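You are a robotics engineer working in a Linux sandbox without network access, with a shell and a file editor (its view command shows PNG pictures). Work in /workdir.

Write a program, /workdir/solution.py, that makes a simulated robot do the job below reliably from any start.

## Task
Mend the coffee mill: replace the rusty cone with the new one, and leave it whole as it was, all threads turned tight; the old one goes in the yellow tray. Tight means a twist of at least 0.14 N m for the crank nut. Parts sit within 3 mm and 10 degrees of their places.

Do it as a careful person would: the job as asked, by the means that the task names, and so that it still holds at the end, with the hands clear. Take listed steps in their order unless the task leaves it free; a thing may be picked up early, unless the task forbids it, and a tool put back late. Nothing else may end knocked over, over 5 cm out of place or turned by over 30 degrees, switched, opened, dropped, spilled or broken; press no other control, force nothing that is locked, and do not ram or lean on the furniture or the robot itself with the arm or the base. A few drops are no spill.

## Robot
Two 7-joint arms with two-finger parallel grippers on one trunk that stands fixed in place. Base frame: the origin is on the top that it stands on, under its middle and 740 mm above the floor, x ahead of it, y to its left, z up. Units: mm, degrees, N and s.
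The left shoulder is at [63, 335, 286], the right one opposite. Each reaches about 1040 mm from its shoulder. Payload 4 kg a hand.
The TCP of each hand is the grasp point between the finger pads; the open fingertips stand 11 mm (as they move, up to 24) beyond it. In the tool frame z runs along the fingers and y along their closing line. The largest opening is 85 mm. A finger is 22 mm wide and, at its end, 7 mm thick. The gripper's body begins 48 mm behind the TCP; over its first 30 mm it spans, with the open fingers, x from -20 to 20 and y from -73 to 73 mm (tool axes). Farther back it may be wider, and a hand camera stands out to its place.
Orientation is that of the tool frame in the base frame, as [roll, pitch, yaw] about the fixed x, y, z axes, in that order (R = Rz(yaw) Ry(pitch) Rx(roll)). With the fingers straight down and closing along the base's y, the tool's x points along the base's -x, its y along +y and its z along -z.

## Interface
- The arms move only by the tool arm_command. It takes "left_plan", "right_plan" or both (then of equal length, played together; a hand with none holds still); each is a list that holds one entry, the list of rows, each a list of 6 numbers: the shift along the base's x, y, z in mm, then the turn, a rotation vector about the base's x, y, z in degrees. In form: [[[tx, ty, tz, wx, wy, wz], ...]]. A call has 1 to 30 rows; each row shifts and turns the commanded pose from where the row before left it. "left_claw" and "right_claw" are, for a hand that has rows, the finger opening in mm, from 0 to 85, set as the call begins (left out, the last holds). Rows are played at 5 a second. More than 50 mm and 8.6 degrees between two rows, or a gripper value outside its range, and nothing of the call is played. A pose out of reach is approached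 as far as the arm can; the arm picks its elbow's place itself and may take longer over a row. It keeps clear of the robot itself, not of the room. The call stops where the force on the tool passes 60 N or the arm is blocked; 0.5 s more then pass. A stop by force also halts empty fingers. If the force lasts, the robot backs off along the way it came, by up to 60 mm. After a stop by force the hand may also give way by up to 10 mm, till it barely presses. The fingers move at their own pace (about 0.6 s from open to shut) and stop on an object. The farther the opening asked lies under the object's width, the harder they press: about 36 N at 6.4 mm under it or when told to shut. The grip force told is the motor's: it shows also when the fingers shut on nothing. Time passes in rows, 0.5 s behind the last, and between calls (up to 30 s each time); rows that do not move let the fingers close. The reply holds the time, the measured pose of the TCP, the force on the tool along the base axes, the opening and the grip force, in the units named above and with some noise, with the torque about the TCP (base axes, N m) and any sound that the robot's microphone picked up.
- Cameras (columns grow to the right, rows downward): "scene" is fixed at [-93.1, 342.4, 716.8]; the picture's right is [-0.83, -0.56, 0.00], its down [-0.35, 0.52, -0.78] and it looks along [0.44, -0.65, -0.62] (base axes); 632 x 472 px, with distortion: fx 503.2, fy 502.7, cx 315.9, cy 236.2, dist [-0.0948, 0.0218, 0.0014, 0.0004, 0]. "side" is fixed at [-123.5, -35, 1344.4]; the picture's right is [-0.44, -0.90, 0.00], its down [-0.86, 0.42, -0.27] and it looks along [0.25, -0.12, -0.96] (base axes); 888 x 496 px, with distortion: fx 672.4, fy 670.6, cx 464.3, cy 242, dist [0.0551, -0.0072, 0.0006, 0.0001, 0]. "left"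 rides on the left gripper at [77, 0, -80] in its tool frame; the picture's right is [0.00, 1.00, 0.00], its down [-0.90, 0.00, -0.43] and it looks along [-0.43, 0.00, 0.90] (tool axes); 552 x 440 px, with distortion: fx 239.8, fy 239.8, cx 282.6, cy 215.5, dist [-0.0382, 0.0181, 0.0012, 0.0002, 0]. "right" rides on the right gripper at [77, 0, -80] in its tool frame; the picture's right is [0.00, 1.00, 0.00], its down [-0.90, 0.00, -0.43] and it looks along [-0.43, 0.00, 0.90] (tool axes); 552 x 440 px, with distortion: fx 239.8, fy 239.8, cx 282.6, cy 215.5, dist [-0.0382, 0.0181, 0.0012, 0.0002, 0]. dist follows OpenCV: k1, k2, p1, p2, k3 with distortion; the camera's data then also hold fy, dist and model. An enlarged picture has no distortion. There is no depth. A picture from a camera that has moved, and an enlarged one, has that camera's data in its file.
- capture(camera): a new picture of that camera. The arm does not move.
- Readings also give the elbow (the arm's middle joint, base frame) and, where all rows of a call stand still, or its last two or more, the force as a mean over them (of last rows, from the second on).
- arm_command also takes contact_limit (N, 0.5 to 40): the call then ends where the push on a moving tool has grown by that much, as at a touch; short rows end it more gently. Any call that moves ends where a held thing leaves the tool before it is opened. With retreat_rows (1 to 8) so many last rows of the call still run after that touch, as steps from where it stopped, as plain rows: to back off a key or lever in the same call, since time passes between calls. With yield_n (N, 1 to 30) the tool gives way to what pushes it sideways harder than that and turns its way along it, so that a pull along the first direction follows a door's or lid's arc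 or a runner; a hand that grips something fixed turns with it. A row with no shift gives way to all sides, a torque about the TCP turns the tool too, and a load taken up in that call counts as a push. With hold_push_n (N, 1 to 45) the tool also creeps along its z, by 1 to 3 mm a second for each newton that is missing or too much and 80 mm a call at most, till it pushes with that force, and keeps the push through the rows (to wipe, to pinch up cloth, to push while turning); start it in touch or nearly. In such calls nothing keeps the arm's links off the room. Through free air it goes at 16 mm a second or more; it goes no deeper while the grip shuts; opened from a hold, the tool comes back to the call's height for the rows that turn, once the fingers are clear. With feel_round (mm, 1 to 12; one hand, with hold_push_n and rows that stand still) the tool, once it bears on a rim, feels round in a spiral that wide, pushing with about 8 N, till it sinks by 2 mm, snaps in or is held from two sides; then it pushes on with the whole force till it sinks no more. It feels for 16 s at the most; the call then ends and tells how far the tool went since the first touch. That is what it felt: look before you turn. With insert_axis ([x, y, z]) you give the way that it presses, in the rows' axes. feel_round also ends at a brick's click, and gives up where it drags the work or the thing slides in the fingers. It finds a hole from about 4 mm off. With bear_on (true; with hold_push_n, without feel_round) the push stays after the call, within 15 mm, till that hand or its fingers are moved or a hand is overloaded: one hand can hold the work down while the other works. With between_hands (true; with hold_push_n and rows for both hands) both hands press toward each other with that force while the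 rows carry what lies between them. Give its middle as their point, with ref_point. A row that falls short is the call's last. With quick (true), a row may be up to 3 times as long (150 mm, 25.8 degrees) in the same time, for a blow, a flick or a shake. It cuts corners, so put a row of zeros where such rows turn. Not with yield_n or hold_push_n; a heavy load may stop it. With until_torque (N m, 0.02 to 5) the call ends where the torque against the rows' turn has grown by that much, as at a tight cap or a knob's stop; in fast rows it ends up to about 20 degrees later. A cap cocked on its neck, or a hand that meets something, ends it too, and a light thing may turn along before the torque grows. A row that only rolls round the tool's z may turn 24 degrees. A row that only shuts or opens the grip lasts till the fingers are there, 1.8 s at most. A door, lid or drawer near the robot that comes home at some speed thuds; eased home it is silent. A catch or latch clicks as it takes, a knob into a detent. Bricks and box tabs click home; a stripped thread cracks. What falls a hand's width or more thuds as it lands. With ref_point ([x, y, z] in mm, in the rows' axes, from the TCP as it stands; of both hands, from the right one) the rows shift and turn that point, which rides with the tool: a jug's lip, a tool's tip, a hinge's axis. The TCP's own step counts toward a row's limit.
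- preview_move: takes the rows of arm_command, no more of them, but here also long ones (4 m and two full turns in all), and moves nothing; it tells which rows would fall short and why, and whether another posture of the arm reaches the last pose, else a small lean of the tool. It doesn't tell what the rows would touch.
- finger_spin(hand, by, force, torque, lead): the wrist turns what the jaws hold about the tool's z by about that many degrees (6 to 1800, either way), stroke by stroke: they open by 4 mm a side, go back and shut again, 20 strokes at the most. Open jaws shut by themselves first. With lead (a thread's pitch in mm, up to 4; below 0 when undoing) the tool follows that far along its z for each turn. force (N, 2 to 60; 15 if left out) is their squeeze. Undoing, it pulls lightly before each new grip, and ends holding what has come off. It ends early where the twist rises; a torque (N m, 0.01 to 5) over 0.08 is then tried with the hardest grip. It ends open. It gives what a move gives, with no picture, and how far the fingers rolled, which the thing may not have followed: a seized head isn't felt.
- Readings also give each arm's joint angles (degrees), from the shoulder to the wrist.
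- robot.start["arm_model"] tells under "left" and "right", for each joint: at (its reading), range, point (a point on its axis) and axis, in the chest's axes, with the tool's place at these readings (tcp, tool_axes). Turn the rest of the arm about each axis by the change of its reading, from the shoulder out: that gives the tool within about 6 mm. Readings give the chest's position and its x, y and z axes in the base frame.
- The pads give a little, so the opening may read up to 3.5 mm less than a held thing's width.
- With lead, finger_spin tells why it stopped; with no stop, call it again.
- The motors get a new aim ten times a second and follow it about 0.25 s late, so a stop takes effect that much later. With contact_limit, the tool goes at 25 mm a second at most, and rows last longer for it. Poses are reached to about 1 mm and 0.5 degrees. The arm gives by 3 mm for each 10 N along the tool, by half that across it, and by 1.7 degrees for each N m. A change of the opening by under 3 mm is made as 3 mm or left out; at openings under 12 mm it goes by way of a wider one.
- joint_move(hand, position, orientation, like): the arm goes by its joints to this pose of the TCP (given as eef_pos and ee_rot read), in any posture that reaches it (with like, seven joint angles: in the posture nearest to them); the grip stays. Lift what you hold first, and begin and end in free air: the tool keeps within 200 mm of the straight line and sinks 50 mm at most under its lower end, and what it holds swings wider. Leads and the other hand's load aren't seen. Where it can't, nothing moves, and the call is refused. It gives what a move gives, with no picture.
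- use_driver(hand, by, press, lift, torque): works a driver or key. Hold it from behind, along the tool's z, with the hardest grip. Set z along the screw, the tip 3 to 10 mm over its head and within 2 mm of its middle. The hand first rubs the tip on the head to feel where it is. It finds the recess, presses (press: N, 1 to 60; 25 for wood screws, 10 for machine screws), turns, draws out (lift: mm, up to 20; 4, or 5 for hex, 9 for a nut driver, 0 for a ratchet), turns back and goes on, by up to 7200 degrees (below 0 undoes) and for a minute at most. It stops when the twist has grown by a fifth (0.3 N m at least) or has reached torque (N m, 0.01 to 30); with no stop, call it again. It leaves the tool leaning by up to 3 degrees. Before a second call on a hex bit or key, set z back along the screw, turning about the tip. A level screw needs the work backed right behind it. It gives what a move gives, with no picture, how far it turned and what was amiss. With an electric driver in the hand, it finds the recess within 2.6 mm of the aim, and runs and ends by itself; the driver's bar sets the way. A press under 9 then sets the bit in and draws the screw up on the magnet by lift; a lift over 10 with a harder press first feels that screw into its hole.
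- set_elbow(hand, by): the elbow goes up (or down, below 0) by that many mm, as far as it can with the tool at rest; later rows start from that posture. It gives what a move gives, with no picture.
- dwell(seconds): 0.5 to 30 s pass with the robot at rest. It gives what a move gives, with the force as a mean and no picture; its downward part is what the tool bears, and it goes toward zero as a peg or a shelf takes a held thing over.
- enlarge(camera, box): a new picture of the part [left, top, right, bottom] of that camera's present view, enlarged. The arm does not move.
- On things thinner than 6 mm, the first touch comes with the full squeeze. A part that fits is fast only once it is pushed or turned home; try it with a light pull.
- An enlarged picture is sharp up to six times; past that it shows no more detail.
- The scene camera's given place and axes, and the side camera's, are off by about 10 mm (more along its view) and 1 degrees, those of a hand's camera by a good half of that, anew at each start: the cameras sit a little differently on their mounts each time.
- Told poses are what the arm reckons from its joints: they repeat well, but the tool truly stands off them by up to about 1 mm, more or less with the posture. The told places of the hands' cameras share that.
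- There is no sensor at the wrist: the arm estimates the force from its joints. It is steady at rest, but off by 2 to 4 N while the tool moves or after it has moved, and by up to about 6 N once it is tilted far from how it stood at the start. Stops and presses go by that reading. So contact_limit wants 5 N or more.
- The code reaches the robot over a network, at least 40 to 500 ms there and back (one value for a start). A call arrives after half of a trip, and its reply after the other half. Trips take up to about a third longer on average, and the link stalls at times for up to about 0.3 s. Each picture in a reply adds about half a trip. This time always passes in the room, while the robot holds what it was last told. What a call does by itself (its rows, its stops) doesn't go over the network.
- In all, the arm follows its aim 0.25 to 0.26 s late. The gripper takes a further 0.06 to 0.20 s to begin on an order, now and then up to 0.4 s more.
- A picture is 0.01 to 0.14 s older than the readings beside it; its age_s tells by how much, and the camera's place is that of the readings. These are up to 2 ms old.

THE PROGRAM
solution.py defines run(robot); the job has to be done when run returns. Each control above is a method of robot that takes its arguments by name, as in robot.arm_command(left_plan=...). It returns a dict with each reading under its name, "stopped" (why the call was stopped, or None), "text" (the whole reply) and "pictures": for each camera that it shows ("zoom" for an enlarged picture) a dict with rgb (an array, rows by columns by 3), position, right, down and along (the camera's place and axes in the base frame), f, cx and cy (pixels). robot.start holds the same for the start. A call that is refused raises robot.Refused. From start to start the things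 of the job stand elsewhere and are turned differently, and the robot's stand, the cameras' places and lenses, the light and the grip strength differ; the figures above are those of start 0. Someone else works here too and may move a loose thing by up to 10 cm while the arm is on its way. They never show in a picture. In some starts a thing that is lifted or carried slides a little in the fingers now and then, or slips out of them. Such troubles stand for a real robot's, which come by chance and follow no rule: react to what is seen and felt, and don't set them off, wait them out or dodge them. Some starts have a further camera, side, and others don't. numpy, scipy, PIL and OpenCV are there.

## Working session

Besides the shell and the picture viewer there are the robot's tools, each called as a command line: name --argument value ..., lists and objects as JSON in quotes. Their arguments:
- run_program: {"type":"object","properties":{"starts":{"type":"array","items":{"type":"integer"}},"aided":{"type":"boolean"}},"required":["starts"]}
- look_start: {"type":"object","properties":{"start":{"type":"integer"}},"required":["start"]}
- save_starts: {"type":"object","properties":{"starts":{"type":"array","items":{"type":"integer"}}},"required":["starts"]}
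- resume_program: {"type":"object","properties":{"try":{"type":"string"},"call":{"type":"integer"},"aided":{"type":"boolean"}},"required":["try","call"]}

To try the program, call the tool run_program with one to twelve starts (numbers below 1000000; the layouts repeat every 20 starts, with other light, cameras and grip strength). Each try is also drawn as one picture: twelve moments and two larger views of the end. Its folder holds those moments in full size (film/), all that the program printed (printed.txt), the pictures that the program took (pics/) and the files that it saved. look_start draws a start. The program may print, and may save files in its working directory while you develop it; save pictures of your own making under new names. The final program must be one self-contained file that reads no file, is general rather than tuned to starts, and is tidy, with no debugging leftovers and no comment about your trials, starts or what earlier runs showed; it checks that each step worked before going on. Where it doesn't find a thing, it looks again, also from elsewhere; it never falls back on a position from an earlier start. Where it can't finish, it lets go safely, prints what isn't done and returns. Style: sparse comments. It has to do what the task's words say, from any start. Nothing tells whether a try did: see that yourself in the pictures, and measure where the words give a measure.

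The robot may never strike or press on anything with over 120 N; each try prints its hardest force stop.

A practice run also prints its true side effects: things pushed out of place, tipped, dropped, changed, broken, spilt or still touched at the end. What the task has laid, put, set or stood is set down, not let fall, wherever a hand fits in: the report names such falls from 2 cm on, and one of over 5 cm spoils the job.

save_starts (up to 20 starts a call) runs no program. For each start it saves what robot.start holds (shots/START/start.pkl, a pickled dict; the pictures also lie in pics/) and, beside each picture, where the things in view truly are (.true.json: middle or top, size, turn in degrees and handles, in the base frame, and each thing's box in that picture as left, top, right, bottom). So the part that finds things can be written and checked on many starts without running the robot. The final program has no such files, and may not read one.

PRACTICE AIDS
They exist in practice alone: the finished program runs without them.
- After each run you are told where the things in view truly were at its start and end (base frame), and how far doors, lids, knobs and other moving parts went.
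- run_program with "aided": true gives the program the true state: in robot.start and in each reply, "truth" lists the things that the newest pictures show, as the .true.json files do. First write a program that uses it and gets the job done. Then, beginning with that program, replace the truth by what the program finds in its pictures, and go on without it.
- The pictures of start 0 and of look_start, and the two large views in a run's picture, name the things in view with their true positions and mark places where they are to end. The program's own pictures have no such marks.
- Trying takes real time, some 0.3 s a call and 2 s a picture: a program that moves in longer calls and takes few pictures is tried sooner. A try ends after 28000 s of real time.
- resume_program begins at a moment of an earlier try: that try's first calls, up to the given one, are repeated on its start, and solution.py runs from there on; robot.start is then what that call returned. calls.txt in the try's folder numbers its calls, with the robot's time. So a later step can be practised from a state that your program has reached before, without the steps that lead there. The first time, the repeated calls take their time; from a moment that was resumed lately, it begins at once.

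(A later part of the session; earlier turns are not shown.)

```bash
cd /workdir && cmp solution.py runs/032_start116/solution.py && cmp solution.py runs/031_start100/solution.py && echo same && grep -n "finger_spin" runs/032_start116/calls.txt; grep -c "FORCED\|_log\|truth\|pickle" solution.py; for d in runs/031_* runs/032_*; do echo "$(basename $d): slips $(grep -c slipped $d/printed.txt) shifts $(grep -c shifted $d/printed.txt) moved $(grep -c 'not where\|been moved' $d/printed.txt) soon $(grep -c 'too soon' $d/printed.txt) $(grep -o 'borne.*' $d/printed.txt)"; done; ls -t runs/032_start116/pics | head -3; ls runs/032_start116/pics | tail -22
```

```text
same
371:371 645.0 s finger_spin
383:383 724.0 s finger_spin
399:399 765.1 s finger_spin
413:413 793.5 s finger_spin
425:425 818.8 s finger_spin
0
031_start100: slips 1 shifts 0 moved 0 soon 0 borne 0.35 N m.
031_start101: slips 2 shifts 0 moved 0 soon 1 borne 0.35 N m.
031_start102: slips 0 shifts 0 moved 0 soon 0 borne 0.35 N m.
031_start103: slips 1 shifts 0 moved 0 soon 0 borne 0.35 N m.
031_start104: slips 0 shifts 0 moved 1 soon 0 borne 0.35 N m.
031_start105: slips 1 shifts 0 moved 0 soon 0 borne 0.35 N m.
031_start106: slips 0 shifts 0 moved 0 soon 0 borne 0.35 N m.
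031_start107: slips 0 shifts 0 moved 0 soon 0 borne 0.35 N m.
031_start108: slips 0 shifts 1 moved 0 soon 0 borne 0.35 N m.
031_start109: slips 0 shifts 1 moved 0 soon 0 borne 0.35 N m.
031_start110: slips 0 shifts 0 moved 1 soon 0 borne 0.35 N m.
031_start111: slips 0 shifts 0 moved 1 soon 0 borne 0.35 N m.
032_start112: slips 1 shifts 1 moved 0 soon 0 borne 0.35 N m.
032_start113: slips 0 shifts 0 moved 0 soon 0 borne 0.35 N m.
032_start114: slips 0 shifts 0 moved 0 soon 0 borne 0.35 N m.
032_start115: slips 1 shifts 0 moved 1 soon 0 borne 0.35 N m.
032_start116: slips 1 shifts 0 moved 0 soon 0 borne 0.28 N m.
032_start117: slips 0 shifts 0 moved 0 soon 0 borne 0.35 N m.
032_start118: slips 0 shifts 0 moved 1 soon 0 borne 0.35 N m.
032_start119: slips 0 shifts 0 moved 0 soon 0 borne 0.35 N m.
032_start127: slips 0 shifts 0 moved 0 soon 0 borne 0.35 N m.
032_start141: slips 0 shifts 0 moved 0 soon 0 borne 0.35 N m.
032_start165: slips 0 shifts 0 moved 0 soon 0 borne 0.35 N m.
032_start198: slips 0 shifts 0 moved 0 soon 0 borne 0.35 N m.
000_left.json
000_left.png
000_right.json
424_zoom.json
424_zoom.png
435_zoom.json
435_zoom.png
439_zoom.json
439_zoom.png
452_zoom.json
452_zoom.png
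456_zoom.json
456_zoom.png
465_zoom.json
465_zoom.png
468_zoom.json
468_zoom.png
478_zoom.json
478_zoom.png
481_zoom.json
481_zoom.png
485_zoom.json
485_zoom.png
486_zoom.json
486_zoom.png
```

View /workdir/runs/032_start116/film.png

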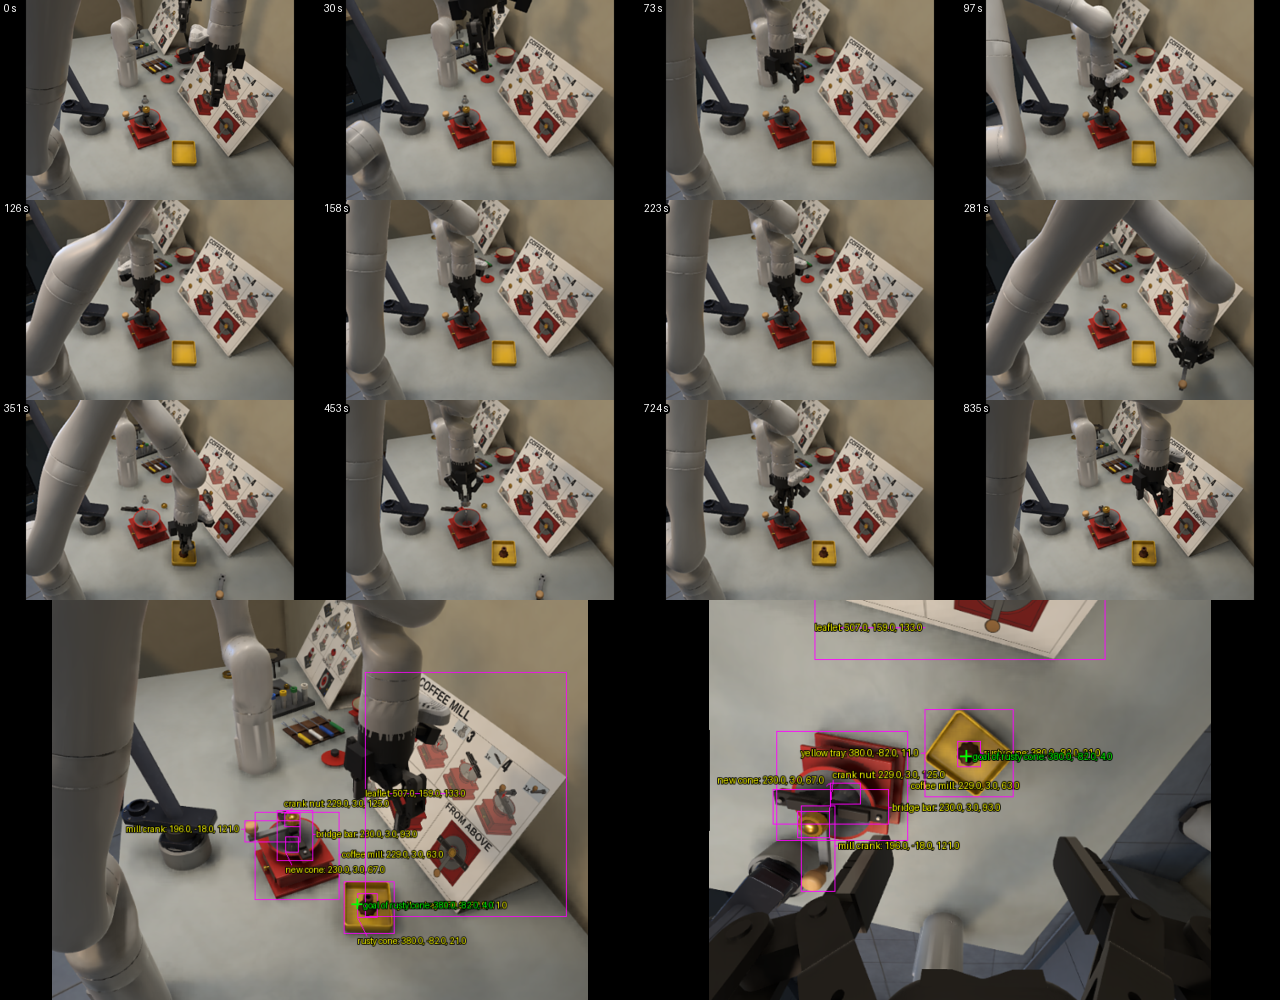

